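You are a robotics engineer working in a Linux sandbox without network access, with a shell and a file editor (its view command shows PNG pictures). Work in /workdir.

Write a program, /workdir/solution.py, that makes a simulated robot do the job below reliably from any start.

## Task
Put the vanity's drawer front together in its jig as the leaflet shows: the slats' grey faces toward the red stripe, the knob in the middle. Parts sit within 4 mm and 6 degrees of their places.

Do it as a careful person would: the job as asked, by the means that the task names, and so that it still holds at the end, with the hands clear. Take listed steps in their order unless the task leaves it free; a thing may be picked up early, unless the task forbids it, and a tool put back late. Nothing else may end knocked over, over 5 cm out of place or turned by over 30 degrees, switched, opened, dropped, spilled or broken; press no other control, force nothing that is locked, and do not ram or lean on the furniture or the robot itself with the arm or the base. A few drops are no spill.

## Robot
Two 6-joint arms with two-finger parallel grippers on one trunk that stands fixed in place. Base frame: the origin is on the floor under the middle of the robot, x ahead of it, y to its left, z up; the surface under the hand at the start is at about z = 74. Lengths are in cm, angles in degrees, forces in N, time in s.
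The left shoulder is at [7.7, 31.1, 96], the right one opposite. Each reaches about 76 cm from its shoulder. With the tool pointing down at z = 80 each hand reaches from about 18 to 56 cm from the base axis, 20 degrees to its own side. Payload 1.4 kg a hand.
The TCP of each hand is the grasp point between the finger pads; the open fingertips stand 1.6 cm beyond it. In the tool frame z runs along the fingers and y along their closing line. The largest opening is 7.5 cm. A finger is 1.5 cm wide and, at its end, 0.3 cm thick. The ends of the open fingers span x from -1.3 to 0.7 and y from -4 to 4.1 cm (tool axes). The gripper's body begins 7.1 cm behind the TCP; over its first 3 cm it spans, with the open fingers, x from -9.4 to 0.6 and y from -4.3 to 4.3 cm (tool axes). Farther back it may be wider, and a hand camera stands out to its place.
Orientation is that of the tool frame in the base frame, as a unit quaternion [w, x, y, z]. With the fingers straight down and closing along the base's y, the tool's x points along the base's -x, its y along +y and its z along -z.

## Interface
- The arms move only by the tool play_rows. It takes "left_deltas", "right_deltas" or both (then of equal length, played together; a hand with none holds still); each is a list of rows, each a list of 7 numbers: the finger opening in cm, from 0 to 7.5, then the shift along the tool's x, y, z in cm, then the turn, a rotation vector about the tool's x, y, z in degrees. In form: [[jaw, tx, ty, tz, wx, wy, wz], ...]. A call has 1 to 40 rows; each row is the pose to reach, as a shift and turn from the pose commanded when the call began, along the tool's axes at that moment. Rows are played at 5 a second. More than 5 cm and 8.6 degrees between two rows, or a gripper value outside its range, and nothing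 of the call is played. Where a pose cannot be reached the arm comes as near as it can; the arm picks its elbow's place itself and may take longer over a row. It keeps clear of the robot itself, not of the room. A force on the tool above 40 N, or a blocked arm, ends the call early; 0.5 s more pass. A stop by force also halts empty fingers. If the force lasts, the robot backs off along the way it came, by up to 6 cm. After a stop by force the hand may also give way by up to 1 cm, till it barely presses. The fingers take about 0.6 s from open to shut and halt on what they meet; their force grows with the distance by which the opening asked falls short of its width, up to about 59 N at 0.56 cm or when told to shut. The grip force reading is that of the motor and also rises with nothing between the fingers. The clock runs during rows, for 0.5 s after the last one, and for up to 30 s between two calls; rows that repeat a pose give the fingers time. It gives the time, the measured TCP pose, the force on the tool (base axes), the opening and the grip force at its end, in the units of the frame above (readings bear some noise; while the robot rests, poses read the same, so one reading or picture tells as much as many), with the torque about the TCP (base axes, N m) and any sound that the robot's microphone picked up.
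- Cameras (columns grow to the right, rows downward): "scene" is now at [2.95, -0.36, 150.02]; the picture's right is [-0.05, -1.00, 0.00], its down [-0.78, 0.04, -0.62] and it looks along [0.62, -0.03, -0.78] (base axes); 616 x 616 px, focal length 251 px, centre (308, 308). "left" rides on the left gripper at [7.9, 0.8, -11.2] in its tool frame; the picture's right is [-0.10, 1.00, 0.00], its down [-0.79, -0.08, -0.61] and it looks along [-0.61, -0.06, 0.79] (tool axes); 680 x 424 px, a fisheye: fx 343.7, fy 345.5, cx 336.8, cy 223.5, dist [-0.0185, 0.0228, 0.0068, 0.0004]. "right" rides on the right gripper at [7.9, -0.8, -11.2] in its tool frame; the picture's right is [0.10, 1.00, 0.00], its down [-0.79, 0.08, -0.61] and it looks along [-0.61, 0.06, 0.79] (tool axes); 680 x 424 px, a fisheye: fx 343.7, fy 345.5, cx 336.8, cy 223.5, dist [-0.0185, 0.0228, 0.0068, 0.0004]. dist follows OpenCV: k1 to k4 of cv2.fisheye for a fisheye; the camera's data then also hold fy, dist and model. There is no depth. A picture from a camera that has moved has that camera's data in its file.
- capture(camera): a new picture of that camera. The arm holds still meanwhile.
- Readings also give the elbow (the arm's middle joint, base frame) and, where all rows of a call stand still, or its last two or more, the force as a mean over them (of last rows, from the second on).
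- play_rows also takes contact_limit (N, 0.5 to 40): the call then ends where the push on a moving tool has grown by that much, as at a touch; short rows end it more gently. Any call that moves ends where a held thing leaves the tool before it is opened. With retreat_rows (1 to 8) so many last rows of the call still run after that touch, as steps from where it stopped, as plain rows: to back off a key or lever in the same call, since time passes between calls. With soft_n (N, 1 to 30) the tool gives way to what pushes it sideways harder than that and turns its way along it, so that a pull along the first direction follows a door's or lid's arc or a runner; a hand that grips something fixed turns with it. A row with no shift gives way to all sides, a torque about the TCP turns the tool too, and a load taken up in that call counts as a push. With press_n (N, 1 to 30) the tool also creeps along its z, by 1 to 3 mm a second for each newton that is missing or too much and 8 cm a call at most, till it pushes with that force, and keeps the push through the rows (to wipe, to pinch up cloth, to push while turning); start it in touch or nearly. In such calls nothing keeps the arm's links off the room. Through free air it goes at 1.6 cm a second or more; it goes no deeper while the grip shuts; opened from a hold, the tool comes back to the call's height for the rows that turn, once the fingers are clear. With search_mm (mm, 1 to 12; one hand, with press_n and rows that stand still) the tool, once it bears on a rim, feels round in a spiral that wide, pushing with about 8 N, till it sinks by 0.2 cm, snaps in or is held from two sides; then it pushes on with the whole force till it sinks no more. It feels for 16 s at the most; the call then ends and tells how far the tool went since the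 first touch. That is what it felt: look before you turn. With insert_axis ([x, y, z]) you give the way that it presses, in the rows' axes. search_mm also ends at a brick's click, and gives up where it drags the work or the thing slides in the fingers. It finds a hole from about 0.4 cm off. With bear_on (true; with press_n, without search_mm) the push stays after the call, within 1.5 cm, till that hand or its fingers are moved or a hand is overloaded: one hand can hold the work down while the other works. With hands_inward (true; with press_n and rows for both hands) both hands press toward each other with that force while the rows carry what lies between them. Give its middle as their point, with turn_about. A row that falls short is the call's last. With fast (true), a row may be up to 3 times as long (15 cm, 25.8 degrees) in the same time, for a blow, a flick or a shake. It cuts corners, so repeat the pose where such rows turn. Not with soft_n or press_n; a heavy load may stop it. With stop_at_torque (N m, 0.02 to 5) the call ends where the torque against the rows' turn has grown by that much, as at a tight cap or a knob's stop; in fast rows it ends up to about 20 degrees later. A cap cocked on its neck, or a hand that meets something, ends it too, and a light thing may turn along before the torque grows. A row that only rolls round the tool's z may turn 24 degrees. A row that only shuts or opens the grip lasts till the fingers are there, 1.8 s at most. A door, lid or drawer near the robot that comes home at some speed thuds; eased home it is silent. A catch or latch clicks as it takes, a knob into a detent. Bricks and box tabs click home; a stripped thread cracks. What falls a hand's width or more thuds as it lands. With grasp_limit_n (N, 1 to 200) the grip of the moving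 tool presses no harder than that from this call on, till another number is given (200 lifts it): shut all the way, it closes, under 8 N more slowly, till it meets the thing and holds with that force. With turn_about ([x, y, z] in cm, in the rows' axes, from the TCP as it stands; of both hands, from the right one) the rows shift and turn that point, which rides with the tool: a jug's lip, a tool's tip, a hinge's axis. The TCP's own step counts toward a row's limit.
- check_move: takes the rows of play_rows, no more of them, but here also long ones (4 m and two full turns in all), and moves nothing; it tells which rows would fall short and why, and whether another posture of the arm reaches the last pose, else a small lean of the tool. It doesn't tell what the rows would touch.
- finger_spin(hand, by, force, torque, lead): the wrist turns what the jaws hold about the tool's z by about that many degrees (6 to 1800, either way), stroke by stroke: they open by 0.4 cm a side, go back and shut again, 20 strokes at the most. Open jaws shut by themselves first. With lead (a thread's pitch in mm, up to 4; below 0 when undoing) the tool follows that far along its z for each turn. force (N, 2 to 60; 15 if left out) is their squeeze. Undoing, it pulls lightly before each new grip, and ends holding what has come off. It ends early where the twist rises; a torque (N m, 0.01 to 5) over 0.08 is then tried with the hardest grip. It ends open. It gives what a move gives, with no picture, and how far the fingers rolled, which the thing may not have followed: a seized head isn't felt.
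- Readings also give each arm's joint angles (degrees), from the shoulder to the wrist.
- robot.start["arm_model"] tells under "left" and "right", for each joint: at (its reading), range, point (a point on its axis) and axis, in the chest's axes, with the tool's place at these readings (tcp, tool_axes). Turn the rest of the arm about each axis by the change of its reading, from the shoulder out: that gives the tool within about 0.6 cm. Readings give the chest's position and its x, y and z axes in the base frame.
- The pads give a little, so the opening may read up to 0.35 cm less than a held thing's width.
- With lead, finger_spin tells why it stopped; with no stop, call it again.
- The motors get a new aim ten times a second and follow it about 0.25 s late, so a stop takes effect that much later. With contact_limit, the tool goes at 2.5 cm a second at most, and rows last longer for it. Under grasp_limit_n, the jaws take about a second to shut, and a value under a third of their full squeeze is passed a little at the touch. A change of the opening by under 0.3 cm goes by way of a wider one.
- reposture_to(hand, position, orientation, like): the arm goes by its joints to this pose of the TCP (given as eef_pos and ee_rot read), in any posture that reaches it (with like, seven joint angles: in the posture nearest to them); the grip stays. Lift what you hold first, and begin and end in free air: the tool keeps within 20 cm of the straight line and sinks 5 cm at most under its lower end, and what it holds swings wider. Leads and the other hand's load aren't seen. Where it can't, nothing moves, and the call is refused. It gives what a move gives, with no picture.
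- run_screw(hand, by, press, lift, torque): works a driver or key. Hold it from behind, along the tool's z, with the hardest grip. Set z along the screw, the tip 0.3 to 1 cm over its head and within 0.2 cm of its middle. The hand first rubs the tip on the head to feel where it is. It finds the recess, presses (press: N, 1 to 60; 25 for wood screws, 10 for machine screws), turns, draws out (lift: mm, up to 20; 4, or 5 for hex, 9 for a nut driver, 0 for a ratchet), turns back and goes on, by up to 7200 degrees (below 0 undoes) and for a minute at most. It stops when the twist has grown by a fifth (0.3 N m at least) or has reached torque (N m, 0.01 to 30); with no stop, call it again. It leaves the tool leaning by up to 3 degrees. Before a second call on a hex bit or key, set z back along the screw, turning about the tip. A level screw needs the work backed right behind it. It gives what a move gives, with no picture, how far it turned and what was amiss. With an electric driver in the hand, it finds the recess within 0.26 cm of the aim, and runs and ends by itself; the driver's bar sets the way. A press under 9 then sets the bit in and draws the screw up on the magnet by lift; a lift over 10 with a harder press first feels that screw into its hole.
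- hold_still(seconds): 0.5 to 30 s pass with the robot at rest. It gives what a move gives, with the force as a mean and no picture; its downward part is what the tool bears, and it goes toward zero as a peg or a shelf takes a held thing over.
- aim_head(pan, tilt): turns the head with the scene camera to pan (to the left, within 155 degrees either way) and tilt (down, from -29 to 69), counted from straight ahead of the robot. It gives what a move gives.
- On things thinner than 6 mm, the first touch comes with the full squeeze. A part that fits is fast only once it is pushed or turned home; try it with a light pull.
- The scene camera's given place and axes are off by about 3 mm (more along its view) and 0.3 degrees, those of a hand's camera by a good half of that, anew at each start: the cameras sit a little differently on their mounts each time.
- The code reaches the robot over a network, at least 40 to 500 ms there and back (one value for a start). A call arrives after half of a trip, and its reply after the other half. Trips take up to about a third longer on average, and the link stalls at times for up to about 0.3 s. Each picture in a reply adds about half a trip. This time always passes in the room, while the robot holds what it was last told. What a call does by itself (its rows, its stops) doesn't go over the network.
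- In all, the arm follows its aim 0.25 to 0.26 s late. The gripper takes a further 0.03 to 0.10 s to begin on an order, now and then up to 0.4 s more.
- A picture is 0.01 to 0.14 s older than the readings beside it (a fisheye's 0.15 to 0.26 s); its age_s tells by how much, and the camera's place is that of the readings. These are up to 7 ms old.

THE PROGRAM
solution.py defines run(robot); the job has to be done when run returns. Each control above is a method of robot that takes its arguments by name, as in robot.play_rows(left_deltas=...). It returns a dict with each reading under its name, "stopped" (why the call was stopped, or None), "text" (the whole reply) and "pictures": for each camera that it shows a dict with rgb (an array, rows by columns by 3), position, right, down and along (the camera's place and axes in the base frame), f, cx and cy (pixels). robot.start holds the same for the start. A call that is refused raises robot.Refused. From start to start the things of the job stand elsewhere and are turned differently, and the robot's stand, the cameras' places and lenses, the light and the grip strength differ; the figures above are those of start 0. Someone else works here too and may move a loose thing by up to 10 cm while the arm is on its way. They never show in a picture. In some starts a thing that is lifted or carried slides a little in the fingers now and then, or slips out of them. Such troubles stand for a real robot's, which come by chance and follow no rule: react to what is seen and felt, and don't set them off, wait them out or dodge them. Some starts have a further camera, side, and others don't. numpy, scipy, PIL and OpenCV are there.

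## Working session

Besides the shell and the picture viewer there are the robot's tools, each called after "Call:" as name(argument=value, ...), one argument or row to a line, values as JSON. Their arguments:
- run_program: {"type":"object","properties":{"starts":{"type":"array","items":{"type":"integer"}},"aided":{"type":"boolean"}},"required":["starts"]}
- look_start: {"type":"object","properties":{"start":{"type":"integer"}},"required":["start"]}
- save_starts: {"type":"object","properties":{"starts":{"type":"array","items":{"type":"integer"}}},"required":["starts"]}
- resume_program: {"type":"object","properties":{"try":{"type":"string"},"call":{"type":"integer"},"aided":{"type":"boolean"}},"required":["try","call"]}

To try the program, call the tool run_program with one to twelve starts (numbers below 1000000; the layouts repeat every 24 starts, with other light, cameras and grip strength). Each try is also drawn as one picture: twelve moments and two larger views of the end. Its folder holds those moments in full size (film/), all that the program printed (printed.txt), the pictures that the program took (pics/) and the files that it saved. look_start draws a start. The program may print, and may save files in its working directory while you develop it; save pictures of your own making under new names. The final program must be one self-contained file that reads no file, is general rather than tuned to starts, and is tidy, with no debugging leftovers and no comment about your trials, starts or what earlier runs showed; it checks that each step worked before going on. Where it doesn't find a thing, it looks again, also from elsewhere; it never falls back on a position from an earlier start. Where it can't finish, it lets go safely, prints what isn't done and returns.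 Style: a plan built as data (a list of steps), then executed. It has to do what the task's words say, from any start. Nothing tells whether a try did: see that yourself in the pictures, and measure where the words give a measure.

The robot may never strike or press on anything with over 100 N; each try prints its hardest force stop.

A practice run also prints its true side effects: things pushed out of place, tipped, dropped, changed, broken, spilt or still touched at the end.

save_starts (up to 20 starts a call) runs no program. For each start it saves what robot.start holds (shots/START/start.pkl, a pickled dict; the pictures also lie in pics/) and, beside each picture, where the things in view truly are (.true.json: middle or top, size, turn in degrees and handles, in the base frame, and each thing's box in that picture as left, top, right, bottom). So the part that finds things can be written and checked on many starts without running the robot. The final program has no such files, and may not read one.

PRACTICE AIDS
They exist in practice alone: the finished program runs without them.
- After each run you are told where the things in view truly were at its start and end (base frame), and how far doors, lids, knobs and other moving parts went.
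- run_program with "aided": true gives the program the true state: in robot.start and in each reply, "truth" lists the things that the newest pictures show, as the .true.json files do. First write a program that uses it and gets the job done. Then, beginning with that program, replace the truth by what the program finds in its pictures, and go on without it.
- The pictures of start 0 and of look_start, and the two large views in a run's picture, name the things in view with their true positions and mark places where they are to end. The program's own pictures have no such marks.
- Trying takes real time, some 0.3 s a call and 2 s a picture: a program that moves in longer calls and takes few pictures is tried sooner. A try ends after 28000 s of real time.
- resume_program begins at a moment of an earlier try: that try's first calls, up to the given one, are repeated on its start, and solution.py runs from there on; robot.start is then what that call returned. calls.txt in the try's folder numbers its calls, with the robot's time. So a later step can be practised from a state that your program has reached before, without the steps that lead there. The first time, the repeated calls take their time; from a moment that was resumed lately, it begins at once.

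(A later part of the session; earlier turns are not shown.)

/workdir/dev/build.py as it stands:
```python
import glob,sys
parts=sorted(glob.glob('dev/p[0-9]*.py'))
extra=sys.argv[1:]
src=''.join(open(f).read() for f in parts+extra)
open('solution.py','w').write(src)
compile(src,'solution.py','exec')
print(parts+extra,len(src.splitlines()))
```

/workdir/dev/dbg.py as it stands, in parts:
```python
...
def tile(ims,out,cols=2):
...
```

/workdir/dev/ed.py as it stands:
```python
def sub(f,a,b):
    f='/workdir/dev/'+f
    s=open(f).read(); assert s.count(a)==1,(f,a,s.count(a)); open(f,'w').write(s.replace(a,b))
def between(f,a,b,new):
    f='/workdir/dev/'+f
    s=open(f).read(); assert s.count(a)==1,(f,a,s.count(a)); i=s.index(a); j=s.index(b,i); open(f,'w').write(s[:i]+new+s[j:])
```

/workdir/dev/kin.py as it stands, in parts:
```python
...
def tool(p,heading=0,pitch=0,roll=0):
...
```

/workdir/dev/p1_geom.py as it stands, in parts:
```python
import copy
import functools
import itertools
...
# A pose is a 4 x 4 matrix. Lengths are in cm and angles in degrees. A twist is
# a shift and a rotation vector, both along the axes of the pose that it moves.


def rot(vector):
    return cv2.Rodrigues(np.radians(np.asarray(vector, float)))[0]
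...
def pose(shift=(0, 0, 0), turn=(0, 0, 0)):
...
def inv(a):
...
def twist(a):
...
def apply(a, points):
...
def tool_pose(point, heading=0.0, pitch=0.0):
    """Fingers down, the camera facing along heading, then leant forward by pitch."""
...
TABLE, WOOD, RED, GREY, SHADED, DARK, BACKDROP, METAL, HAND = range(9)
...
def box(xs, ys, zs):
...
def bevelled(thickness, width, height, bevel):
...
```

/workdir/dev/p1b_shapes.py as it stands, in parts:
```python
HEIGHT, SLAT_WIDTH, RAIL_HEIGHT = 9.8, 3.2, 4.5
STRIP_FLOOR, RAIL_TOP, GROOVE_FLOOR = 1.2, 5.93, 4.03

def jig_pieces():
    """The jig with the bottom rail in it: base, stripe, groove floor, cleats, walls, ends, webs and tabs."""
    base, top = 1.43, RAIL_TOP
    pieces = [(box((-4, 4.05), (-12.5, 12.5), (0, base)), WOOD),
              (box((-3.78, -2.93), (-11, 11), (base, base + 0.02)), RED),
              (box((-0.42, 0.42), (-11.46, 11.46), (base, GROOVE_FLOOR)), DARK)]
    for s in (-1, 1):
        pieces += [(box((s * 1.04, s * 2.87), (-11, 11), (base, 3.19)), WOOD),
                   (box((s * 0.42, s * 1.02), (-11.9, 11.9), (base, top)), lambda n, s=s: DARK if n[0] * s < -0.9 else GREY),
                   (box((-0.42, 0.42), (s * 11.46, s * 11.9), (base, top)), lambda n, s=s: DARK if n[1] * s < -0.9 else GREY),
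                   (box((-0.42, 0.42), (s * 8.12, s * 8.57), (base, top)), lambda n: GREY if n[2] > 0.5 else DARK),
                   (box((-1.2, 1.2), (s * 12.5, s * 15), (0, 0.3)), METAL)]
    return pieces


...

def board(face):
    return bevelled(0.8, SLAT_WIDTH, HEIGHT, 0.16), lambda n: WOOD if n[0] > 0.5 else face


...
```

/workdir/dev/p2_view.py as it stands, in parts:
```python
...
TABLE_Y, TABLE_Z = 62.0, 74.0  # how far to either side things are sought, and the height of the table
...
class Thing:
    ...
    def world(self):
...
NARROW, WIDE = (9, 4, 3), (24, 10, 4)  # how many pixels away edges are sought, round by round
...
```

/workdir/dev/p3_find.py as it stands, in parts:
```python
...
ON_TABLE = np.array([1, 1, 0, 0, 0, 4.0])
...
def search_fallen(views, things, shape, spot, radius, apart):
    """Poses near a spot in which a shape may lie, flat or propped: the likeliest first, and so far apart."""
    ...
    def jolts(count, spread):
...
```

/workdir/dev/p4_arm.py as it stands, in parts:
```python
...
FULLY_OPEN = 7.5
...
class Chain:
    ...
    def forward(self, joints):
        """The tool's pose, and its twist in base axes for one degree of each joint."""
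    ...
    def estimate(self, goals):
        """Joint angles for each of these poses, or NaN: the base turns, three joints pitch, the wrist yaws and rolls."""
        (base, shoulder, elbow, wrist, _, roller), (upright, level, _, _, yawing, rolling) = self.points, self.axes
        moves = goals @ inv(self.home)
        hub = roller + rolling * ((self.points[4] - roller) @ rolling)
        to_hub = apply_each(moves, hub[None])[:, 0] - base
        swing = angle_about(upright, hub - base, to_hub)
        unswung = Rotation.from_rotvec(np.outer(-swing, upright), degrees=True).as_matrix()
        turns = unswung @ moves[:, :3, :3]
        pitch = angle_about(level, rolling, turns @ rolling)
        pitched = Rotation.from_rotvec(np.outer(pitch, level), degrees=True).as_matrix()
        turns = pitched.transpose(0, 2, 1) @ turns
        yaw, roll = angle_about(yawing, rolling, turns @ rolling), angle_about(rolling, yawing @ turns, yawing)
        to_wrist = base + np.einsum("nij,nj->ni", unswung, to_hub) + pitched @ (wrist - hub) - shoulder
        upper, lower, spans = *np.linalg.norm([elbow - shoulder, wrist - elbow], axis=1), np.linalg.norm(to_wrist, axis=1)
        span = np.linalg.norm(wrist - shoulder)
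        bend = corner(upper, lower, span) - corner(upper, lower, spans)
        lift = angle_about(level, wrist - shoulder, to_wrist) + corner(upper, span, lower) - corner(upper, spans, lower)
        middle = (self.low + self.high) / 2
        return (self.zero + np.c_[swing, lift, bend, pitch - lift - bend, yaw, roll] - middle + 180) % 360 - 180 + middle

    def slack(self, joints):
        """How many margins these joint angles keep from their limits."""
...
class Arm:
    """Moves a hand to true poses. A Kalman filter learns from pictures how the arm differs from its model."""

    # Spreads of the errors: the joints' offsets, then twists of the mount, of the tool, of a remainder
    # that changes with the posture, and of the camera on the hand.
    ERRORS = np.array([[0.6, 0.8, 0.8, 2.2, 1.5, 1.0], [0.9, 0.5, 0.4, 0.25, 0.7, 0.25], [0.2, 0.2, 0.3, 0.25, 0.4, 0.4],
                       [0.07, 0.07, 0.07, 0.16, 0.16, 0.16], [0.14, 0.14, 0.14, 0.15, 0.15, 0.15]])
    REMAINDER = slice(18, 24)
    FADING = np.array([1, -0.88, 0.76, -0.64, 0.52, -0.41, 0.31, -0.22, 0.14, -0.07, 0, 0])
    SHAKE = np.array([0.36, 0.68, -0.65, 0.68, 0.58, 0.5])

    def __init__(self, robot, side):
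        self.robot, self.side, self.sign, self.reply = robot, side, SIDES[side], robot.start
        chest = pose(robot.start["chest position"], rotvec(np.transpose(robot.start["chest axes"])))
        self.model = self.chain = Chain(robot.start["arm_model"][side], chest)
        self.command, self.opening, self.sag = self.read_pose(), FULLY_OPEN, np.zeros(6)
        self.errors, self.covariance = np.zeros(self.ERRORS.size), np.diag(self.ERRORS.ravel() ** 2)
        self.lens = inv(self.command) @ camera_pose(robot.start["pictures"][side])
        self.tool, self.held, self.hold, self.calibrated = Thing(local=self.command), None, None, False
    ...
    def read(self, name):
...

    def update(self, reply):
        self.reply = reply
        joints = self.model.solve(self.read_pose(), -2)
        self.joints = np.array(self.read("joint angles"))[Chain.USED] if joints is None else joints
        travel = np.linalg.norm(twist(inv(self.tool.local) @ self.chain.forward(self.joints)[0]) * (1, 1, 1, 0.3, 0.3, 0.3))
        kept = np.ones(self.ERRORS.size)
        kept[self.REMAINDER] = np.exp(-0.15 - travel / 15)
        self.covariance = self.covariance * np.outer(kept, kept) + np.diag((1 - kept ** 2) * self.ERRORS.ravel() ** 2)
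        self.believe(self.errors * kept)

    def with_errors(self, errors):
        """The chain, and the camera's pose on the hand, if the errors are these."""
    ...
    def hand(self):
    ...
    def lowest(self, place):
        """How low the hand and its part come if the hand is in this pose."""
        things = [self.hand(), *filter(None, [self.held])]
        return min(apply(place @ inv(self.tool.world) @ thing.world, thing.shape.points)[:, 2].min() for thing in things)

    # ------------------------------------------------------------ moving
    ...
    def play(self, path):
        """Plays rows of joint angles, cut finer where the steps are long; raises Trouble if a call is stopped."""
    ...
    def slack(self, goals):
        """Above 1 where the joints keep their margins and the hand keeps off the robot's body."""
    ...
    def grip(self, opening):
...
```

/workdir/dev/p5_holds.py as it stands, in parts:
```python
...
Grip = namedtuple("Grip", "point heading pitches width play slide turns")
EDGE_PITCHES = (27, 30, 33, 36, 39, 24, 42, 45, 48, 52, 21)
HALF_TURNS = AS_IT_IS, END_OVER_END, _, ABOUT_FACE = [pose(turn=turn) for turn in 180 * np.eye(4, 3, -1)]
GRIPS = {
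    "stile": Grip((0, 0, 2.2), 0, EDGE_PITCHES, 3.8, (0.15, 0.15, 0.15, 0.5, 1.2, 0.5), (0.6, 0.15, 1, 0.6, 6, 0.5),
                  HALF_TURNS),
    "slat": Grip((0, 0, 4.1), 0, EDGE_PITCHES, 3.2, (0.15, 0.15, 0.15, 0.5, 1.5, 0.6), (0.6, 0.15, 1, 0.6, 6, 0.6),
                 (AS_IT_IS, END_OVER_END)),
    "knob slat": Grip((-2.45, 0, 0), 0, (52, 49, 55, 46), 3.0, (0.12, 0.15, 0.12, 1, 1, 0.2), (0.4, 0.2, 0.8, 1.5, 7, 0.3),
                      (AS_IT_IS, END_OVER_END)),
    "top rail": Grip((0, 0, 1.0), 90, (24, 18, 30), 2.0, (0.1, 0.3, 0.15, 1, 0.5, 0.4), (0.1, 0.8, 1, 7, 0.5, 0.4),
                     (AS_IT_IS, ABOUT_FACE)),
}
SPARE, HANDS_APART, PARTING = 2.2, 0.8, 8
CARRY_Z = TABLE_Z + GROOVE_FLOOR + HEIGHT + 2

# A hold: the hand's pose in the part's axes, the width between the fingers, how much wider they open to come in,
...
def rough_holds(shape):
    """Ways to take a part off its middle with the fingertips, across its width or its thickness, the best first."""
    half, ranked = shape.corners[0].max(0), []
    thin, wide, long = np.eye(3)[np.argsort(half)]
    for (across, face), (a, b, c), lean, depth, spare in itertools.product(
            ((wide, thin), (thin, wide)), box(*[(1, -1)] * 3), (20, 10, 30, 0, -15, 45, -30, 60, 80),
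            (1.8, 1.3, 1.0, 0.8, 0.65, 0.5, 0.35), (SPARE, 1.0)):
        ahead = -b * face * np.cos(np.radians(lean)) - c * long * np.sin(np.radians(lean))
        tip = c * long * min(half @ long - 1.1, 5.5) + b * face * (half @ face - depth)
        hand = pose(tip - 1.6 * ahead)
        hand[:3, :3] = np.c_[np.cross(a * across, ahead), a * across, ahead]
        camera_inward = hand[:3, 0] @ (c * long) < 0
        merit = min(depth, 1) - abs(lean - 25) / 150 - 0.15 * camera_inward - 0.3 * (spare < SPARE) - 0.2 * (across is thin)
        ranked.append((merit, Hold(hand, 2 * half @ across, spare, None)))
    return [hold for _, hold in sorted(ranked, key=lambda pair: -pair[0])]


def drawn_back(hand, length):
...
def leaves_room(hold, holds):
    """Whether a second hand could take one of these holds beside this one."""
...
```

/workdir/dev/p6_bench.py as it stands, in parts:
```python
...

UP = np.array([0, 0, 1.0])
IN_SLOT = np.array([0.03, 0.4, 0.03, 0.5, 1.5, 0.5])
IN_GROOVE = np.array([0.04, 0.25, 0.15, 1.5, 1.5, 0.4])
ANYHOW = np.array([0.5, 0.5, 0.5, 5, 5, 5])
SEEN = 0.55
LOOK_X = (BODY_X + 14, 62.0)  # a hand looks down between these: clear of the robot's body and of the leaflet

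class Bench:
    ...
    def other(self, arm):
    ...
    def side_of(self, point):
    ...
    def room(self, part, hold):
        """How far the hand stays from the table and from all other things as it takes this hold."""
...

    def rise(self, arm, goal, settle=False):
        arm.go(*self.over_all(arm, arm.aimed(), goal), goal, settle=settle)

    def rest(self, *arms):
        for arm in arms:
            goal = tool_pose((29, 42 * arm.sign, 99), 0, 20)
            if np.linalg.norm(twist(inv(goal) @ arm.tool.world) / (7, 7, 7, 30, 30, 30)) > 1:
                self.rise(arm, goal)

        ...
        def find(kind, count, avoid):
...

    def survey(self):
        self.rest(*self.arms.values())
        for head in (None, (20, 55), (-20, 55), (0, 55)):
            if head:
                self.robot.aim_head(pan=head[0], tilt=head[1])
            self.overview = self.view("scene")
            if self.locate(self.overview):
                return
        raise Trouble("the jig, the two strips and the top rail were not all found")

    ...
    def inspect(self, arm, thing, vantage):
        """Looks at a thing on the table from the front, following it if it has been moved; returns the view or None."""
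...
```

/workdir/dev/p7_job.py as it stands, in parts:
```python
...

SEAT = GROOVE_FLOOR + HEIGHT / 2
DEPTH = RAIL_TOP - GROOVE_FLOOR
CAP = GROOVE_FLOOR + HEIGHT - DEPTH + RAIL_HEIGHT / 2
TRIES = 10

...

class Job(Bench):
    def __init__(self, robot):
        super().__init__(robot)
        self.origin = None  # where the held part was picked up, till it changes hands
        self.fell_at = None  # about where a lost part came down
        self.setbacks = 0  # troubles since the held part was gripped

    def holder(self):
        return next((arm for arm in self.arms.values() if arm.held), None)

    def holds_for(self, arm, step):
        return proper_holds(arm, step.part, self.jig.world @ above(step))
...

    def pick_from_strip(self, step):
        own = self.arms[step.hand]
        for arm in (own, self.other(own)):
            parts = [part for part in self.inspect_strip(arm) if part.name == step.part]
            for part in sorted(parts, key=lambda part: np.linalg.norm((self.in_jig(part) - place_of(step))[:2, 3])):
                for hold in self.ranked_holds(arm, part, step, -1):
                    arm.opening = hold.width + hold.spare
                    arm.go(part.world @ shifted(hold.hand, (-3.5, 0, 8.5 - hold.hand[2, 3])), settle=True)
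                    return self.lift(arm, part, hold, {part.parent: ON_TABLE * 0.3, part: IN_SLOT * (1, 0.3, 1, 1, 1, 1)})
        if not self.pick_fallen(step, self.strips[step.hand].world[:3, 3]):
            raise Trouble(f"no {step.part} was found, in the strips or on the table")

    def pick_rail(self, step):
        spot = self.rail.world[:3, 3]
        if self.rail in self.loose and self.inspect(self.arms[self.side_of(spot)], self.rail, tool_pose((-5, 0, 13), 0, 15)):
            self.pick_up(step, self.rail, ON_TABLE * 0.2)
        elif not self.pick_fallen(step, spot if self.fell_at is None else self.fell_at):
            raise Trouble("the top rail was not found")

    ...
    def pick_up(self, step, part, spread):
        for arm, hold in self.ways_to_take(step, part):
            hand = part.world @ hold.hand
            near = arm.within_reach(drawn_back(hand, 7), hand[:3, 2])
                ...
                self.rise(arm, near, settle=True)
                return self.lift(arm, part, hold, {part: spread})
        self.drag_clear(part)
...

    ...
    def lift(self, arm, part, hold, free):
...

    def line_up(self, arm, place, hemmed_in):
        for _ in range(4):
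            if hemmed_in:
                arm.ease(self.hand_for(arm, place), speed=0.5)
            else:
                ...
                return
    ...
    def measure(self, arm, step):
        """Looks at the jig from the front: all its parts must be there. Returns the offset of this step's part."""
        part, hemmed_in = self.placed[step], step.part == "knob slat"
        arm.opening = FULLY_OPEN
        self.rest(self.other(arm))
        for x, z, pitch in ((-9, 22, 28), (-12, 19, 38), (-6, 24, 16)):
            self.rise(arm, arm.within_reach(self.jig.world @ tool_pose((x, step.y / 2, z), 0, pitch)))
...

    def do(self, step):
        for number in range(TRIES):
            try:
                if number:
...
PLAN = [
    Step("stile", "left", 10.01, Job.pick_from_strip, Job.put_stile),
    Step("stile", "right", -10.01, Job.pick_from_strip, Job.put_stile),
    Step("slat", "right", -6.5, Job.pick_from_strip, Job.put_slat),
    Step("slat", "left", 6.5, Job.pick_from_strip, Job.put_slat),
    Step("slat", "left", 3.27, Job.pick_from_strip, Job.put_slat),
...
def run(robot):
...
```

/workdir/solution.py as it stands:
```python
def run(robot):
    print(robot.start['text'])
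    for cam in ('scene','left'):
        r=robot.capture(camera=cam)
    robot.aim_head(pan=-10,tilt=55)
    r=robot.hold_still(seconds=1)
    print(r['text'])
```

Call:
resume_program(
  try="022_start101",
  call=64,
  aided=true,
)

```text
start 101: the program ran to its end; ended at 226 s after 4 calls; force stops 0; side effects: df rail is still touched; picture: runs/025_start101/film.png
truly, at the start (base frame, cm): drawer stile middle [37.9, 11.4, 80.1], turned -114.0 degrees; plain slat middle [40.6, 17.3, 80.1], turned -114.0 degrees; plain slat middle [45.7, 28.9, 80.1], turned -114.0 degrees; knob slat middle [41.8, 23.9, 80.0], turned -114.0 degrees; plain slat middle [56.6, -25.6, 80.1], turned -71.0 degrees; plain slat middle [61.2, -38.8, 80.1], turned -71.0 degrees; drawer stile middle [58.9, -32.2, 80.1], turned -71.0 degrees; grooved rail middle [36.5, -35.0, 76.2], turned -122.0 degrees; slotted strip middle [41.8, 20.1, 75.3], turned -114.0 degrees
truly, at the end (base frame, cm): drawer stile middle [37.9, 11.4, 80.1], turned -114.0 degrees; plain slat middle [40.6, 17.3, 80.1], turned -114.0 degrees; plain slat middle [45.7, 28.9, 80.1], turned -114.0 degrees; knob slat middle [41.8, 23.9, 80.0], turned -114.0 degrees; plain slat middle [56.6, -25.6, 80.1], turned -71.0 degrees; plain slat middle [61.2, -38.8, 80.1], turned -71.0 degrees; drawer stile middle [58.9, -32.2, 80.1], turned -71.0 degrees; grooved rail middle [36.4, -27.7, 75.0], turned -93.0 degrees; slotted strip middle [59.6, -34.1, 75.3], turned -71.0 degrees; slotted strip middle [41.8, 20.1, 75.3], turned -114.0 degrees
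t: 222.9
left_eef_pos: [39.32, -22.66, 79.74]
left_ee_rot: [0.234, 0.753, 0.581, -0.204]
left_wrist_force: [3.8, -3.9, 4.0]
left_torque: [0.13, 0.27, 0.01]
left_width: 6.72
left_finger_force: 0.2
left_joint angles: [54.6, 78.6, 0.0, 23.1, 48.6, 68.3, -44.2]
left_elbow: [22.03, 7.51, 101.14]
right_eef_pos: [28.43, -41.94, 99.15]
right_ee_rot: [0.191, -0.007, 0.982, -0.003]
right_wrist_force: [0.3, -0.6, -0.9]
right_torque: [0.02, 0.0, -0.02]
right_width: 7.46
right_finger_force: 0.0
right_joint angles: [-30.2, -13.4, 0.0, 113.8, 60.4, 79.3, -29.2]
right_elbow: [2.35, -27.53, 121.55]
left joints allow a turn about the tool's z of: [70.0, 0.0]
chest position: [0.01, 0.0, 96.01]
chest axes: [[1.0, 0.0, 0.0001], [0.0, 1.0, 0.0], [-0.0001, 0.0, 1.0]]
head pan, tilt: [-7.2, 57.7]
t: 225.8
left_eef_pos: [39.31, -22.66, 79.73]
left_ee_rot: [0.234, 0.752, 0.581, -0.204]
left_wrist_force: [3.4, -2.3, 3.2]
left_mean force: [3.36, -2.98, 3.82]
left_torque: [0.11, 0.2, -0.01]
left_width: 6.71
left_finger_force: 0.0
left_joint angles: [54.6, 78.5, 0.0, 23.3, 48.6, 68.3, -44.2]
left_elbow: [22.0, 7.51, 101.49]
right_eef_pos: [28.43, -41.94, 99.16]
right_ee_rot: [0.191, -0.007, 0.982, -0.003]
right_wrist_force: [0.5, 0.6, -0.1]
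right_mean force: [0.22, 0.2, -0.11]
right_torque: [0.03, 0.04, -0.03]
right_width: 7.46
right_finger_force: 0.0
right_joint angles: [-30.2, -13.4, 0.0, 113.7, 60.4, 79.3, -29.2]
right_elbow: [2.35, -27.53, 121.55]
chest position: [0.01, 0.0, 96.01]
chest axes: [[1.0, 0.0, 0.0], [0.0, 1.0, 0.0], [0.0, 0.0, 1.0]]
head pan, tilt: [-10.0, 54.9]
```

```bash
cd /workdir; cat > /tmp/e.py <<'E'
exec(open('dev/ed.py').read())
between('p7_job.py','''        holds = [hold for hold in rough_holds(part.shape) if (part.world @ hold.hand)[2, 2] < -0.6]''','''        yield from rough
''','''        holds = [hold for hold in rough_holds(part.shape)
                 if (part.world @ hold.hand)[2, 2] < -0.6 and self.room(part, hold) > -0.1]
        slacks = [(arm.slack(part.world @ [hold.hand, drawn_back(hold.hand, 5)]).min(), (arm, hold))
                  for hold in holds for arm in arms]
        rough = [way for slack, way in sorted(slacks, key=lambda pair: pair[0] < 1.6) if slack > 1]
        yield from ((arm, hold) for arm, hold in rough[:40]
                    if leaves_room(hold, self.holds_for(self.other(arm), step)[::3]))
''')
E
python3 /tmp/e.py; python3 dev/build.py
cat > dev/unused.py <<'E'
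import ast,collections,re
src=open('solution.py').read(); t=ast.parse(src)
loads=collections.Counter()
for n in ast.walk(t):
    if isinstance(n,ast.Name) and isinstance(n.ctx,ast.Load): loads[n.id]+=1
    if isinstance(n,ast.Attribute) and isinstance(n.ctx,ast.Load): loads[n.attr]+=1
for n in ast.walk(t):
    if isinstance(n,(ast.FunctionDef,ast.ClassDef)) and not loads[n.name] and not n.name.startswith('__'): print('def',n.name)
    if isinstance(n,ast.Attribute) and isinstance(n.ctx,ast.Store) and not loads[n.attr]: print('attr',n.attr,n.lineno)
    if isinstance(n,ast.Name) and isinstance(n.ctx,ast.Store) and not loads[n.id] and n.id!='_': print('name',n.id,n.lineno)
    if isinstance(n,(ast.Import,ast.ImportFrom)):
        for a in n.names:
            if not loads[a.asname or a.name]: print('import',a.name)
    if isinstance(n,ast.FunctionDef):
        L={m.id for m in ast.walk(n) if isinstance(m,ast.Name) and isinstance(m.ctx,ast.Load)}
        S={m.id for m in ast.walk(n) if isinstance(m,ast.Name) and isinstance(m.ctx,ast.Store)}|{a.arg for a in n.args.args}
        u=S-L-{'_','self'}
        if u: print('local',n.name,u)
ls=[len(l) for l in src.splitlines()]
print({k:sum(l>k for l in ls) for k in (100,110,120,125,130)})
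E
python3 dev/unused.py; awk 'length>120{print NR": "length}' solution.py | tr '\n' ' '
```

```text
['dev/p1_geom.py', 'dev/p1b_shapes.py', 'dev/p2_view.py', 'dev/p3_find.py', 'dev/p4_arm.py', 'dev/p5_holds.py', 'dev/p6_bench.py', 'dev/p7_job.py'] 1668
{100: 194, 110: 102, 120: 29, 125: 7, 130: 0}
166: 125 167: 126 179: 126 302: 121 456: 125 653: 128 724: 121 737: 122 742: 121 765: 121 795: 124 813: 123 848: 121 904: 122 923: 124 924: 123 948: 123 981: 124 1005: 129 1111: 125 1203: 128 1268: 122 1274: 125 1280: 121 1295: 121 1384: 121 1418: 127 1497: 121 1535: 128 
```

```bash
cd /workdir; awk 'length>120{print FILENAME":"FNR": "$0}' dev/p[0-9]*.py
```

```text
dev/p1b_shapes.py:15:                    (box((s * 0.42, s * 1.02), (-11.9, 11.9), (base, top)), lambda n, s=s: DARK if n[0] * s < -0.9 else GREY),
dev/p1b_shapes.py:16:                    (box((-0.42, 0.42), (s * 11.46, s * 11.9), (base, top)), lambda n, s=s: DARK if n[1] * s < -0.9 else GREY),
dev/p1b_shapes.py:28:         slices = [box((near, far), side * (opening / 2 + np.array([-0.08, thick])), (z,)) for z, near, far, thick in sections]
dev/p2_view.py:99:         paint, normal, owner = np.full(len(rays), BACKDROP), np.tile([0, 0, 1.0], (len(rays), 1)), np.full(len(rays), -1)
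dev/p2_view.py:253:         shift, strength, trust = (np.concatenate([getattr(e, key) for e in edges]) for key in ("shift", "strength", "trust"))
dev/p3_find.py:147:     turns = (Rotation.from_rotvec(dice.uniform(-np.pi, np.pi, (count, 1)) * (0, 0, 1)) * Rotation.from_rotvec(jolts(count, 0.3))
dev/p4_arm.py:46:         """Joint angles for each of these poses, or NaN: the base turns, three joints pitch, the wrist yaws and rolls."""
dev/p4_arm.py:59:         upper, lower, spans = *np.linalg.norm([elbow - shoulder, wrist - elbow], axis=1), np.linalg.norm(to_wrist, axis=1)
dev/p4_arm.py:64:         return (self.zero + np.c_[swing, lift, bend, pitch - lift - bend, yaw, roll] - middle + 180) % 360 - 180 + middle
dev/p4_arm.py:87:     ERRORS = np.array([[0.6, 0.8, 0.8, 2.2, 1.5, 1.0], [0.9, 0.5, 0.4, 0.25, 0.7, 0.25], [0.2, 0.2, 0.3, 0.25, 0.4, 0.4],
dev/p4_arm.py:117:         travel = np.linalg.norm(twist(inv(self.tool.local) @ self.chain.forward(self.joints)[0]) * (1, 1, 1, 0.3, 0.3, 0.3))
dev/p4_arm.py:135:         trials = [self.with_errors(self.errors + nudge) for nudge in 0.01 * np.eye(len(self.errors) + 1, len(self.errors))]
dev/p4_arm.py:170:         return min(apply(place @ inv(self.tool.world) @ thing.world, thing.shape.points)[:, 2].min() for thing in things)
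dev/p4_arm.py:226:         for length, lean in sorted(itertools.product(range(16), range(0, 41, 5)), key=lambda pair: pair[0] + pair[1] / 2):
dev/p4_arm.py:245:         self.play([joints + 1.1 * (-1) ** (len(path) - row) * self.SHAKE + swings @ np.sin(row * np.pi / np.array([3, 4.5]))
dev/p4_arm.py:246:                    for row, joints in enumerate(path)] + list(path[-1] + np.outer([0.85, -0.6, 0.4, -0.2, 0], self.SHAKE)))
dev/p5_holds.py:16:     "knob slat": Grip((-2.45, 0, 0), 0, (52, 49, 55, 46), 3.0, (0.12, 0.15, 0.12, 1, 1, 0.2), (0.4, 0.2, 0.8, 1.5, 7, 0.3),
dev/p5_holds.py:49:         merit = min(depth, 1) - abs(lean - 25) / 150 - 0.15 * camera_inward - 0.3 * (spare < SPARE) - 0.2 * (across is thin)
dev/p5_holds.py:73:         """Above 1 where the arm can be and draw back; more with its joints far from their limits and its camera looking down."""
dev/p6_bench.py:90:         places = {self.strips[self.side_of(strip.world[:3, 3])]: strip.local for strip in find("strip", 2, [self.jig.world])}
dev/p6_bench.py:182:         spots = [place[:3, 3] for place in search_fallen([head], things, part.shape, near, 40, 8) if abs(place[1, 3]) < TABLE_Y]
dev/p7_job.py:58:                     return self.lift(arm, part, hold, {part.parent: ON_TABLE * 0.3, part: IN_SLOT * (1, 0.3, 1, 1, 1, 1)})
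dev/p7_job.py:64:         if self.rail in self.loose and self.inspect(self.arms[self.side_of(spot)], self.rail, tool_pose((-5, 0, 13), 0, 15)):
dev/p7_job.py:70:         """Seeks the step's part on the table and takes it, unless it has fallen right into its place; tells if found."""
dev/p7_job.py:85:         """Arms and holds for a part on the table: proper ones, rough ones that leave room for a proper one, the rest."""
dev/p7_job.py:174:         """Passes a roughly held part to the other hand: for a proper hold, or else for one that leaves room for that."""
dev/p7_job.py:208:         guesses += [(before @ pose((0, 0, share * grip.slide[2])), grip.slide, WIDE, 0) for share in (0, -0.6, 0.6, -1.3, 1.3)]
dev/p7_job.py:287:         """The slat leans, so that a finger has room while its foot is slid up to its neighbour; let go, it stands up."""
dev/p7_job.py:325:             support = self.look([arm], self.jig, {part: IN_GROOVE * (1, 0.1, 1, 0.1, 1, 1) if hemmed_in else IN_GROOVE}, [view])
```

```bash
cd /workdir; cat > /tmp/e.py <<'E'
exec(open('dev/ed.py').read())
sub('p1_geom.py','import copy\n','''"""Puts the vanity's drawer front together in its jig.

PLAN, at the end of this file, lists the parts in the leaflet's order, and run() carries it out.

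Things are found by fitting their shapes to the edges and colours in the pictures. The same fits tell each arm how
far its hand truly is from where its joints read. One hand picks a part and feels it into its groove while the
cameras of both hands measure it against the jig; then a look from the front checks all that the jig holds.
A step that goes wrong raises Trouble and is taken up again from where it stands: a part that has moved or fallen
is sought anew, and passed from hand to hand if it cannot be picked up as it has to go in.
"""

import copy
''')
sub('p1b_shapes.py','''        pieces += [(box((s * 1.04, s * 2.87), (-11, 11), (base, 3.19)), WOOD),
                   (box((s * 0.42, s * 1.02), (-11.9, 11.9), (base, top)), lambda n, s=s: DARK if n[0] * s < -0.9 else GREY),
                   (box((-0.42, 0.42), (s * 11.46, s * 11.9), (base, top)), lambda n, s=s: DARK if n[1] * s < -0.9 else GREY),
                   (box((-0.42, 0.42), (s * 8.12, s * 8.57), (base, top)), lambda n: GREY if n[2] > 0.5 else DARK),
''','''        pieces += [(box((s * 1.04, s * 2.87), (-11, 11), (base, 3.19)), WOOD),
                   (box((s * 0.42, s * 1.02), (-11.9, 11.9), (base, top)), one_face((-s, 0, 0), DARK, GREY)),
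                   (box((-0.42, 0.42), (s * 11.46, s * 11.9), (base, top)), one_face((0, -s, 0), DARK, GREY)),
                   (box((-0.42, 0.42), (s * 8.12, s * 8.57), (base, top)), one_face((0, 0, 1), GREY, DARK)),
''')
sub('p1b_shapes.py','''def jig_pieces():''','''def one_face(direction, paint, others):
    """Paints the side of a piece that faces this way otherwise than the rest."""
    return lambda normal: paint if normal @ direction > 0.5 else others


def jig_pieces():''')
sub('p1b_shapes.py','''def board(face):
    return bevelled(0.8, SLAT_WIDTH, HEIGHT, 0.16), lambda n: WOOD if n[0] > 0.5 else face
''','''def board(front):
    return bevelled(0.8, SLAT_WIDTH, HEIGHT, 0.16), one_face((1, 0, 0), WOOD, front)
''')
sub('p1b_shapes.py','''        slices = [box((near, far), side * (opening / 2 + np.array([-0.08, thick])), (z,)) for z, near, far, thick in sections]
''','''        slices = [box((near, far), side * (opening / 2 + np.array([-0.08, thick])), (z,))
                  for z, near, far, thick in sections]
''')
sub('p2_view.py','''        paint, normal, owner = np.full(len(rays), BACKDROP), np.tile([0, 0, 1.0], (len(rays), 1)), np.full(len(rays), -1)
''','''        paint, normal, owner = np.full(len(rays), BACKDROP), np.tile(UP, (len(rays), 1)), np.full(len(rays), -1)
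''')
sub('p6_bench.py','UP = np.array([0, 0, 1.0])\n','')
sub('p1_geom.py','''both along the axes of the pose that it moves.
''','''both along the axes of the pose that it moves.

UP = np.array([0, 0, 1.0])
''')
sub('p2_view.py','''        shift, strength, trust = (np.concatenate([getattr(e, key) for e in edges]) for key in ("shift", "strength", "trust"))
''','''        shift, strength, trust = map(np.concatenate, zip(*[(e.shift, e.strength, e.trust) for e in edges]))
''')
sub('p3_find.py','''    turns = (Rotation.from_rotvec(dice.uniform(-np.pi, np.pi, (count, 1)) * (0, 0, 1)) * Rotation.from_rotvec(jolts(count, 0.3))
             * Rotation.create_group("O")[dice.integers(24, size=count)])
''','''    turns = (Rotation.from_rotvec(dice.uniform(-np.pi, np.pi, (count, 1)) * UP)
             * Rotation.from_rotvec(jolts(count, 0.3)) * Rotation.create_group("O")[dice.integers(24, size=count)])
''')
sub('p4_arm.py','''"""Joint angles for each of these poses, or NaN: the base turns, three joints pitch, the wrist yaws and rolls."""''',
 '''"""Joint angles for each pose, or NaN: the base turns, three joints pitch, the wrist yaws and rolls."""''')
sub('p4_arm.py','''        upper, lower, spans = *np.linalg.norm([elbow - shoulder, wrist - elbow], axis=1), np.linalg.norm(to_wrist, axis=1)
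        span = np.linalg.norm(wrist - shoulder)
''','''        upper, lower, span = np.linalg.norm([elbow - shoulder, wrist - elbow, wrist - shoulder], axis=1)
        spans = np.linalg.norm(to_wrist, axis=1)
''')
sub('p4_arm.py','''        middle = (self.low + self.high) / 2
        return (self.zero + np.c_[swing, lift, bend, pitch - lift - bend, yaw, roll] - middle + 180) % 360 - 180 + middle
''','''        joints, middle = self.zero + np.c_[swing, lift, bend, pitch - lift - bend, yaw, roll], (self.low + self.high) / 2
        return (joints - middle + 180) % 360 - 180 + middle
'''.replace('''        joints, middle = self.zero + np.c_[swing, lift, bend, pitch - lift - bend, yaw, roll], (self.low + self.high) / 2
''','''        joints = self.zero + np.c_[swing, lift, bend, pitch - lift - bend, yaw, roll]
        middle = (self.low + self.high) / 2
'''))
between('p4_arm.py','''    # Spreads of the errors:''','''    REMAINDER =''','''    ERRORS = np.array([[0.6, 0.8, 0.8, 2.2, 1.5, 1.0],  # spreads of: the joints' offsets,
                       [0.9, 0.5, 0.4, 0.25, 0.7, 0.25],  # the twist of the mount,
                       [0.2, 0.2, 0.3, 0.25, 0.4, 0.4],  # that of the tool,
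                       [0.07, 0.07, 0.07, 0.16, 0.16, 0.16],  # a remainder that changes with the posture,
                       [0.14, 0.14, 0.14, 0.15, 0.15, 0.15]])  # and the twist of the camera on the hand
''')
sub('p4_arm.py','''    FADING = np.array([1, -0.88, 0.76, -0.64, 0.52, -0.41, 0.31, -0.22, 0.14, -0.07, 0, 0])
    SHAKE = np.array([0.36, 0.68, -0.65, 0.68, 0.58, 0.5])
''','''    SHAKE = np.array([0.36, 0.68, -0.65, 0.68, 0.58, 0.5])  # turns that free the joints of their friction
    FADING = np.array([1, -0.88, 0.76, -0.64, 0.52, -0.41, 0.31, -0.22, 0.14, -0.07, 0, 0])
''')
sub('p4_arm.py','''        travel = np.linalg.norm(twist(inv(self.tool.local) @ self.chain.forward(self.joints)[0]) * (1, 1, 1, 0.3, 0.3, 0.3))
        kept = np.ones(self.ERRORS.size)
        kept[self.REMAINDER] = np.exp(-0.15 - travel / 15)
''','''        travel = twist(inv(self.tool.local) @ self.chain.forward(self.joints)[0]) * (1, 1, 1, 0.3, 0.3, 0.3)
        kept = np.ones(self.ERRORS.size)
        kept[self.REMAINDER] = np.exp(-0.15 - np.linalg.norm(travel) / 15)
''')
sub('p4_arm.py','''    def update(self, reply):
''','''    def update(self, reply):
        """Takes in new readings. The farther the hand has gone, the less of the remainder still holds."""
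''')
sub('p4_arm.py','''        trials = [self.with_errors(self.errors + nudge) for nudge in 0.01 * np.eye(len(self.errors) + 1, len(self.errors))]
        values = np.array([measure(chain.forward(self.joints)[0], camera) for chain, camera in trials])
''','''        nudges = 0.01 * np.eye(len(self.errors) + 1, len(self.errors))
        values = np.array([measure(chain.forward(self.joints)[0], camera)
                           for chain, camera in map(self.with_errors, self.errors + nudges)])
''')
sub('p4_arm.py','''        things = [self.hand(), *filter(None, [self.held])]
        return min(apply(place @ inv(self.tool.world) @ thing.world, thing.shape.points)[:, 2].min() for thing in things)
''','''        return min(apply(place @ inv(self.tool.world) @ thing.world, thing.shape.points)[:, 2].min()
                   for thing in (self.hand(), self.held) if thing)
''')
sub('p4_arm.py','''        for length, lean in sorted(itertools.product(range(16), range(0, 41, 5)), key=lambda pair: pair[0] + pair[1] / 2):
''','''        choices = itertools.product(range(16), range(0, 41, 5))
        for length, lean in sorted(choices, key=lambda pair: pair[0] + pair[1] / 2):
''')
sub('p4_arm.py','''        self.play([joints + 1.1 * (-1) ** (len(path) - row) * self.SHAKE + swings @ np.sin(row * np.pi / np.array([3, 4.5]))
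                   for row, joints in enumerate(path)] + list(path[-1] + np.outer([0.85, -0.6, 0.4, -0.2, 0], self.SHAKE)))
''','''        rows = [joints + 1.1 * (-1) ** (len(path) - row) * self.SHAKE + swings @ np.sin(np.pi * row / np.array([3, 4.5]))
                for row, joints in enumerate(path)]
        self.play(rows + list(path[-1] + np.outer([0.85, -0.6, 0.4, -0.2, 0], self.SHAKE)))
'''.replace('''        rows = [joints + 1.1 * (-1) ** (len(path) - row) * self.SHAKE + swings @ np.sin(np.pi * row / np.array([3, 4.5]))
''','''        rows = [joints + 1.1 * (-1) ** (len(path) - row) * self.SHAKE + swings @ np.sin(np.pi * row / np.r_[3, 4.5])
'''))
between('p5_holds.py','''GRIPS = {''','''SPARE, HANDS_APART''','''GRIPS = {
    "stile": Grip((0, 0, 2.2), 0, EDGE_PITCHES, 3.8,
                  (0.15, 0.15, 0.15, 0.5, 1.2, 0.5), (0.6, 0.15, 1, 0.6, 6, 0.5), HALF_TURNS),
    "slat": Grip((0, 0, 4.1), 0, EDGE_PITCHES, 3.2,
                 (0.15, 0.15, 0.15, 0.5, 1.5, 0.6), (0.6, 0.15, 1, 0.6, 6, 0.6), (AS_IT_IS, END_OVER_END)),
    "knob slat": Grip((-2.45, 0, 0), 0, (52, 49, 55, 46), 3.0,
                      (0.12, 0.15, 0.12, 1, 1, 0.2), (0.4, 0.2, 0.8, 1.5, 7, 0.3), (AS_IT_IS, END_OVER_END)),
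    "top rail": Grip((0, 0, 1.0), 90, (24, 18, 30), 2.0,
                     (0.1, 0.3, 0.15, 1, 0.5, 0.4), (0.1, 0.8, 1, 7, 0.5, 0.4), (AS_IT_IS, ABOUT_FACE)),
}
''')
sub('p5_holds.py','''SPARE, HANDS_APART, PARTING = 2.2, 0.8, 8
CARRY_Z = TABLE_Z + GROOVE_FLOOR + HEIGHT + 2
''','''SPARE = 2.2  # how much wider than a part the fingers open, where there is room
HANDS_APART, PARTING = 0.8, 8  # in a hand-over: the least gap between the hands, and how far the empty one draws back
CARRY_Z = TABLE_Z + GROOVE_FLOOR + HEIGHT + 2  # what is carried stays above this
''')
sub('p5_holds.py','''        camera_inward = hand[:3, 0] @ (c * long) < 0
        merit = min(depth, 1) - abs(lean - 25) / 150 - 0.15 * camera_inward - 0.3 * (spare < SPARE) - 0.2 * (across is thin)
''','''        inward = hand[:3, 0] @ (c * long) < 0
        merit = min(depth, 1) - abs(lean - 25) / 150 - 0.15 * inward - 0.3 * (spare < SPARE) - 0.2 * (across is thin)
''')
sub('p5_holds.py','''"""Above 1 where the arm can be and draw back; more with its joints far from their limits and its camera looking down."""''',
 '''"""Above 1 where the arm can be and draw back; more with much slack and with its camera looking down."""''')
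sub('p6_bench.py','''        places = {self.strips[self.side_of(strip.world[:3, 3])]: strip.local for strip in find("strip", 2, [self.jig.world])}
''','''        places = {self.strips[self.side_of(strip.world[:3, 3])]: strip.local
                  for strip in find("strip", 2, [self.jig.world])}
''')
sub('p6_bench.py','''        spots = [place[:3, 3] for place in search_fallen([head], things, part.shape, near, 40, 8) if abs(place[1, 3]) < TABLE_Y]
''','''        spots = [place[:3, 3] for place in search_fallen([head], things, part.shape, near, 40, 8)
                 if abs(place[1, 3]) < TABLE_Y]
''')
sub('p6_bench.py','''IN_SLOT = np.array([0.03, 0.4, 0.03, 0.5, 1.5, 0.5])
IN_GROOVE = np.array([0.04, 0.25, 0.15, 1.5, 1.5, 0.4])
ANYHOW = np.array([0.5, 0.5, 0.5, 5, 5, 5])
SEEN = 0.55
''','''# Spreads of a part's twist where it stands in a strip, in the jig's groove, or is not bound at all.
IN_SLOT = np.array([0.03, 0.4, 0.03, 0.5, 1.5, 0.5])
IN_GROOVE = np.array([0.04, 0.25, 0.15, 1.5, 1.5, 0.4])
ANYHOW = np.array([0.5, 0.5, 0.5, 5, 5, 5])
SEEN = 0.55  # the share of a thing's edges that a picture has to bear out
''')
sub('p7_job.py','''                    return self.lift(arm, part, hold, {part.parent: ON_TABLE * 0.3, part: IN_SLOT * (1, 0.3, 1, 1, 1, 1)})
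''','''                    free = {part.parent: ON_TABLE * 0.3, part: IN_SLOT * (1, 0.3, 1, 1, 1, 1)}
                    return self.lift(arm, part, hold, free)
''')
sub('p7_job.py','''        spot = self.rail.world[:3, 3]
        if self.rail in self.loose and self.inspect(self.arms[self.side_of(spot)], self.rail, tool_pose((-5, 0, 13), 0, 15)):
''','''        spot, vantage = self.rail.world[:3, 3], tool_pose((-5, 0, 13), 0, 15)
        if self.rail in self.loose and self.inspect(self.arms[self.side_of(spot)], self.rail, vantage):
''')
sub('p7_job.py','''"""Seeks the step's part on the table and takes it, unless it has fallen right into its place; tells if found."""''',
 '''"""Seeks the step's part on the table and takes it, unless it has fallen into its place; tells if found."""''')
sub('p7_job.py','''"""Arms and holds for a part on the table: proper ones, rough ones that leave room for a proper one, the rest."""''',
 '''"""Arms and holds for a part on the table: proper ones, rough ones that leave room for those, the rest."""''')
sub('p7_job.py','''"""Passes a roughly held part to the other hand: for a proper hold, or else for one that leaves room for that."""''',
 '''"""Passes a roughly held part to the other hand: for a proper hold, or for one that leaves room for that."""''')
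sub('p7_job.py','''        guesses += [(before @ pose((0, 0, share * grip.slide[2])), grip.slide, WIDE, 0) for share in (0, -0.6, 0.6, -1.3, 1.3)]
''','''        guesses += [(before @ pose(share * grip.slide[2] * UP), grip.slide, WIDE, 0)
                    for share in (0, -0.6, 0.6, -1.3, 1.3)]
''')
sub('p7_job.py','''"""The slat leans, so that a finger has room while its foot is slid up to its neighbour; let go, it stands up."""''',
 '''"""The slat leans, to give a finger room while its foot is slid up to its neighbour; let go, it stands up."""''')
sub('p7_job.py','''        part, hemmed_in = self.placed[step], step.part == "knob slat"
        arm.opening = FULLY_OPEN
''','''        part, hemmed_in = self.placed[step], step.part == "knob slat"
        spread = IN_GROOVE * (1, 0.1, 1, 0.1, 1, 1) if hemmed_in else IN_GROOVE
        arm.opening = FULLY_OPEN
''')
sub('p7_job.py','''{part: IN_GROOVE * (1, 0.1, 1, 0.1, 1, 1) if hemmed_in else IN_GROOVE}''','''{part: spread}''')
sub('p7_job.py','''class Job(Bench):
''','''class Job(Bench):
    """The ways of picking, placing and checking the parts, and of mending what goes wrong."""

''')
sub('p7_job.py','''SEAT = GROOVE_FLOOR + HEIGHT / 2
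DEPTH = RAIL_TOP - GROOVE_FLOOR
CAP = GROOVE_FLOOR + HEIGHT - DEPTH + RAIL_HEIGHT / 2
''','''DEPTH = RAIL_TOP - GROOVE_FLOOR  # of the rails' grooves
SEAT = GROOVE_FLOOR + HEIGHT / 2  # the height of a stile's or slat's middle in the jig
CAP = GROOVE_FLOOR + HEIGHT - DEPTH + RAIL_HEIGHT / 2  # and of the top rail's
''')
sub('p7_job.py','''    def pick_from_strip(self, step):
''','''    def pick_from_strip(self, step):
        """Takes the nearest part of the step's kind: from its hand's strip, else from the other, else from the table."""
'''.replace("Takes the nearest part of the step's kind: from its hand's strip, else from the other, else from the table.","Takes the nearest part of the step's kind from its hand's strip, else from the other or the table."))
sub('p7_job.py','''    def line_up(self, arm, place, hemmed_in):
''','''    def line_up(self, arm, place, hemmed_in):
        """Moves and measures till the held part is seen to be at this place."""
''')
sub('p7_job.py','''    def do(self, step):
''','''    def do(self, step):
        """Carries a step out, with a recovery and another try after each trouble."""
''')
sub('p6_bench.py','''    def rise(self, arm, goal, settle=False):
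''','''    def rise(self, arm, goal, settle=False):
        """Goes to the goal over all that stands on the table."""
''')
sub('p6_bench.py','''    def rest(self, *arms):
''','''    def rest(self, *arms):
        """Takes these hands out of the way, each to its own side."""
''')
sub('p6_bench.py','''    def survey(self):
''','''    def survey(self):
        """Finds the things on the table, turning the head if it has to."""
''')
E
python3 /tmp/e.py; python3 dev/build.py; python3 dev/unused.py; awk 'length>120{print FILENAME":"FNR": "$0}' dev/p[0-9]*.py
cat > /tmp/cmp.py <<'E'
import numpy as np,pickle,runpy
A=runpy.run_path('/workdir/dev/clean_prev.py'); B=runpy.run_path('/workdir/solution.py')
for k in A['SHAPES']:
    a,b=A['SHAPES'][k],B['SHAPES'][k]
    print(k,np.array_equal(a.paints,b.paints),np.allclose(a.ends,b.ends))
print(all(np.array_equal(np.array(x),np.array(y)) for k in A['GRIPS'] for x,y in zip(A['GRIPS'][k],B['GRIPS'][k])),np.array_equal(A['Arm'].ERRORS,B['Arm'].ERRORS))
E
python3 /tmp/cmp.py
```

```text
['dev/p1_geom.py', 'dev/p1b_shapes.py', 'dev/p2_view.py', 'dev/p3_find.py', 'dev/p4_arm.py', 'dev/p5_holds.py', 'dev/p6_bench.py', 'dev/p7_job.py'] 1707
{100: 189, 110: 83, 120: 0, 125: 0, 130: 0}
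jig True True
strip True True
slat True True
knob slat True True
stile True True
top rail True True
True True
```

Call:
run_program(
  starts=[140,141,142,143,144,145,146,147,148,149,150,151],
  aided=false,
)

```text
start 140: the simulator could not run this start; take another

start 141: the simulator could not run this start; take another

start 142: the simulator could not run this start; take another

start 143: the simulator could not run this start; take another

start 144: the simulator could not run this start; take another

start 145: the simulator could not run this start; take another

start 146: the simulator could not run this start; take another

start 147: the simulator could not run this start; take another

start 148: the simulator could not run this start; take another

start 149: the simulator could not run this start; take another

start 150: the simulator could not run this start; take another

start 151: the simulator could not run this start; take another
```

```bash
cd /workdir; df -h . /tmp | cat; du -sh runs shots v dev; ls runs | tail -5; free -m; python3 -c "import runpy;d=runpy.run_path('solution.py');print('loads',len(d['PLAN']))"
```

```text
Filesystem      Size  Used Avail Use% Mounted on
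/dev/vda        252G  5.3G   76G   7% /
/dev/vda        252G  5.3G   76G   7% /
3.8G	runs
95M	shots
5.3M	v
40M	dev
022_start106
022_start109
023_start101
024_start101
025_start101
               total        used        free      shared  buff/cache   available
Mem:            3991         359        3573          13         293        3631
Swap:              0           0           0
loads 8
```

Call:
run_program(
  starts=[152,153],
  aided=false,
)

```text
start 152: the program ran to its end; ended at 543 s after 223 calls; force stops 0; side effects: none; picture: runs/027_start152/film.png
truly, at the start (base frame, cm): drawer stile middle [61.8, 7.1, 80.1], turned -79.0 degrees; plain slat middle [60.5, 13.5, 80.1], turned -79.0 degrees; plain slat middle [58.1, 26.0, 80.1], turned -79.0 degrees; knob slat middle [57.7, 19.6, 80.0], turned -79.0 degrees; plain slat middle [51.7, -29.8, 80.1], turned -87.0 degrees; plain slat middle [52.3, -43.7, 80.1], turned -87.0 degrees; drawer stile middle [52.0, -36.7, 80.1], turned -87.0 degrees; grooved rail middle [32.5, -34.7, 76.2], turned -89.0 degrees; slotted strip middle [52.1, -38.7, 75.3], turned -87.0 degrees
truly, at the end (base frame, cm): drawer stile middle [48.0, 5.0, 83.0], turned -90.0 degrees; plain slat middle [48.0, 1.4, 82.9], turned -90.0 degrees; plain slat middle [48.0, -1.8, 82.9], turned -90.0 degrees; knob slat middle [46.6, -5.0, 82.9], turned -90.0 degrees; plain slat middle [48.0, -11.5, 82.9], turned -90.0 degrees; plain slat middle [48.0, -8.3, 82.9], turned -90.0 degrees; drawer stile middle [48.0, -15.0, 83.0], turned -90.0 degrees; grooved rail middle [48.0, -5.0, 88.2], turned -90.0 degrees; slotted strip middle [52.1, -38.7, 75.3], turned -87.0 degrees

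start 153: the program ran to its end; ended at 582 s after 215 calls; force stops 0; side effects: none; picture: runs/027_start153/film.png
truly, at the start (base frame, cm): drawer stile middle [53.2, 12.5, 80.1], turned -66.0 degrees; plain slat middle [50.5, 18.4, 80.1], turned -66.0 degrees; plain slat middle [45.2, 30.0, 80.1], turned -66.0 degrees; knob slat middle [46.3, 23.7, 80.0], turned -66.0 degrees; plain slat middle [56.8, -20.7, 80.1], turned -94.0 degrees; plain slat middle [55.9, -34.7, 80.1], turned -94.0 degrees; drawer stile middle [56.4, -27.7, 80.1], turned -94.0 degrees; grooved rail middle [40.3, -30.3, 76.2], turned -76.0 degrees; slotted strip middle [49.2, 21.1, 75.3], turned -66.0 degrees; slotted strip middle [56.3, -29.7, 75.3], turned -94.0 degrees
truly, at the end (base frame, cm): drawer stile middle [48.0, 5.0, 83.0], turned -90.0 degrees; plain slat middle [48.0, 1.5, 82.9], turned -90.0 degrees; plain slat middle [48.0, -1.7, 82.9], turned -90.0 degrees; knob slat middle [46.6, -5.0, 82.9], turned -90.0 degrees; plain slat middle [48.0, -11.4, 82.9], turned -90.0 degrees; plain slat middle [48.0, -8.2, 82.9], turned -90.0 degrees; drawer stile middle [48.0, -15.0, 83.0], turned -90.0 degrees; grooved rail middle [48.0, -4.9, 88.2], turned 90.0 degrees; slotted strip middle [49.2, 21.1, 75.3], turned -65.0 degrees; slotted strip middle [56.2, -29.7, 75.3], turned -94.0 degrees
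```

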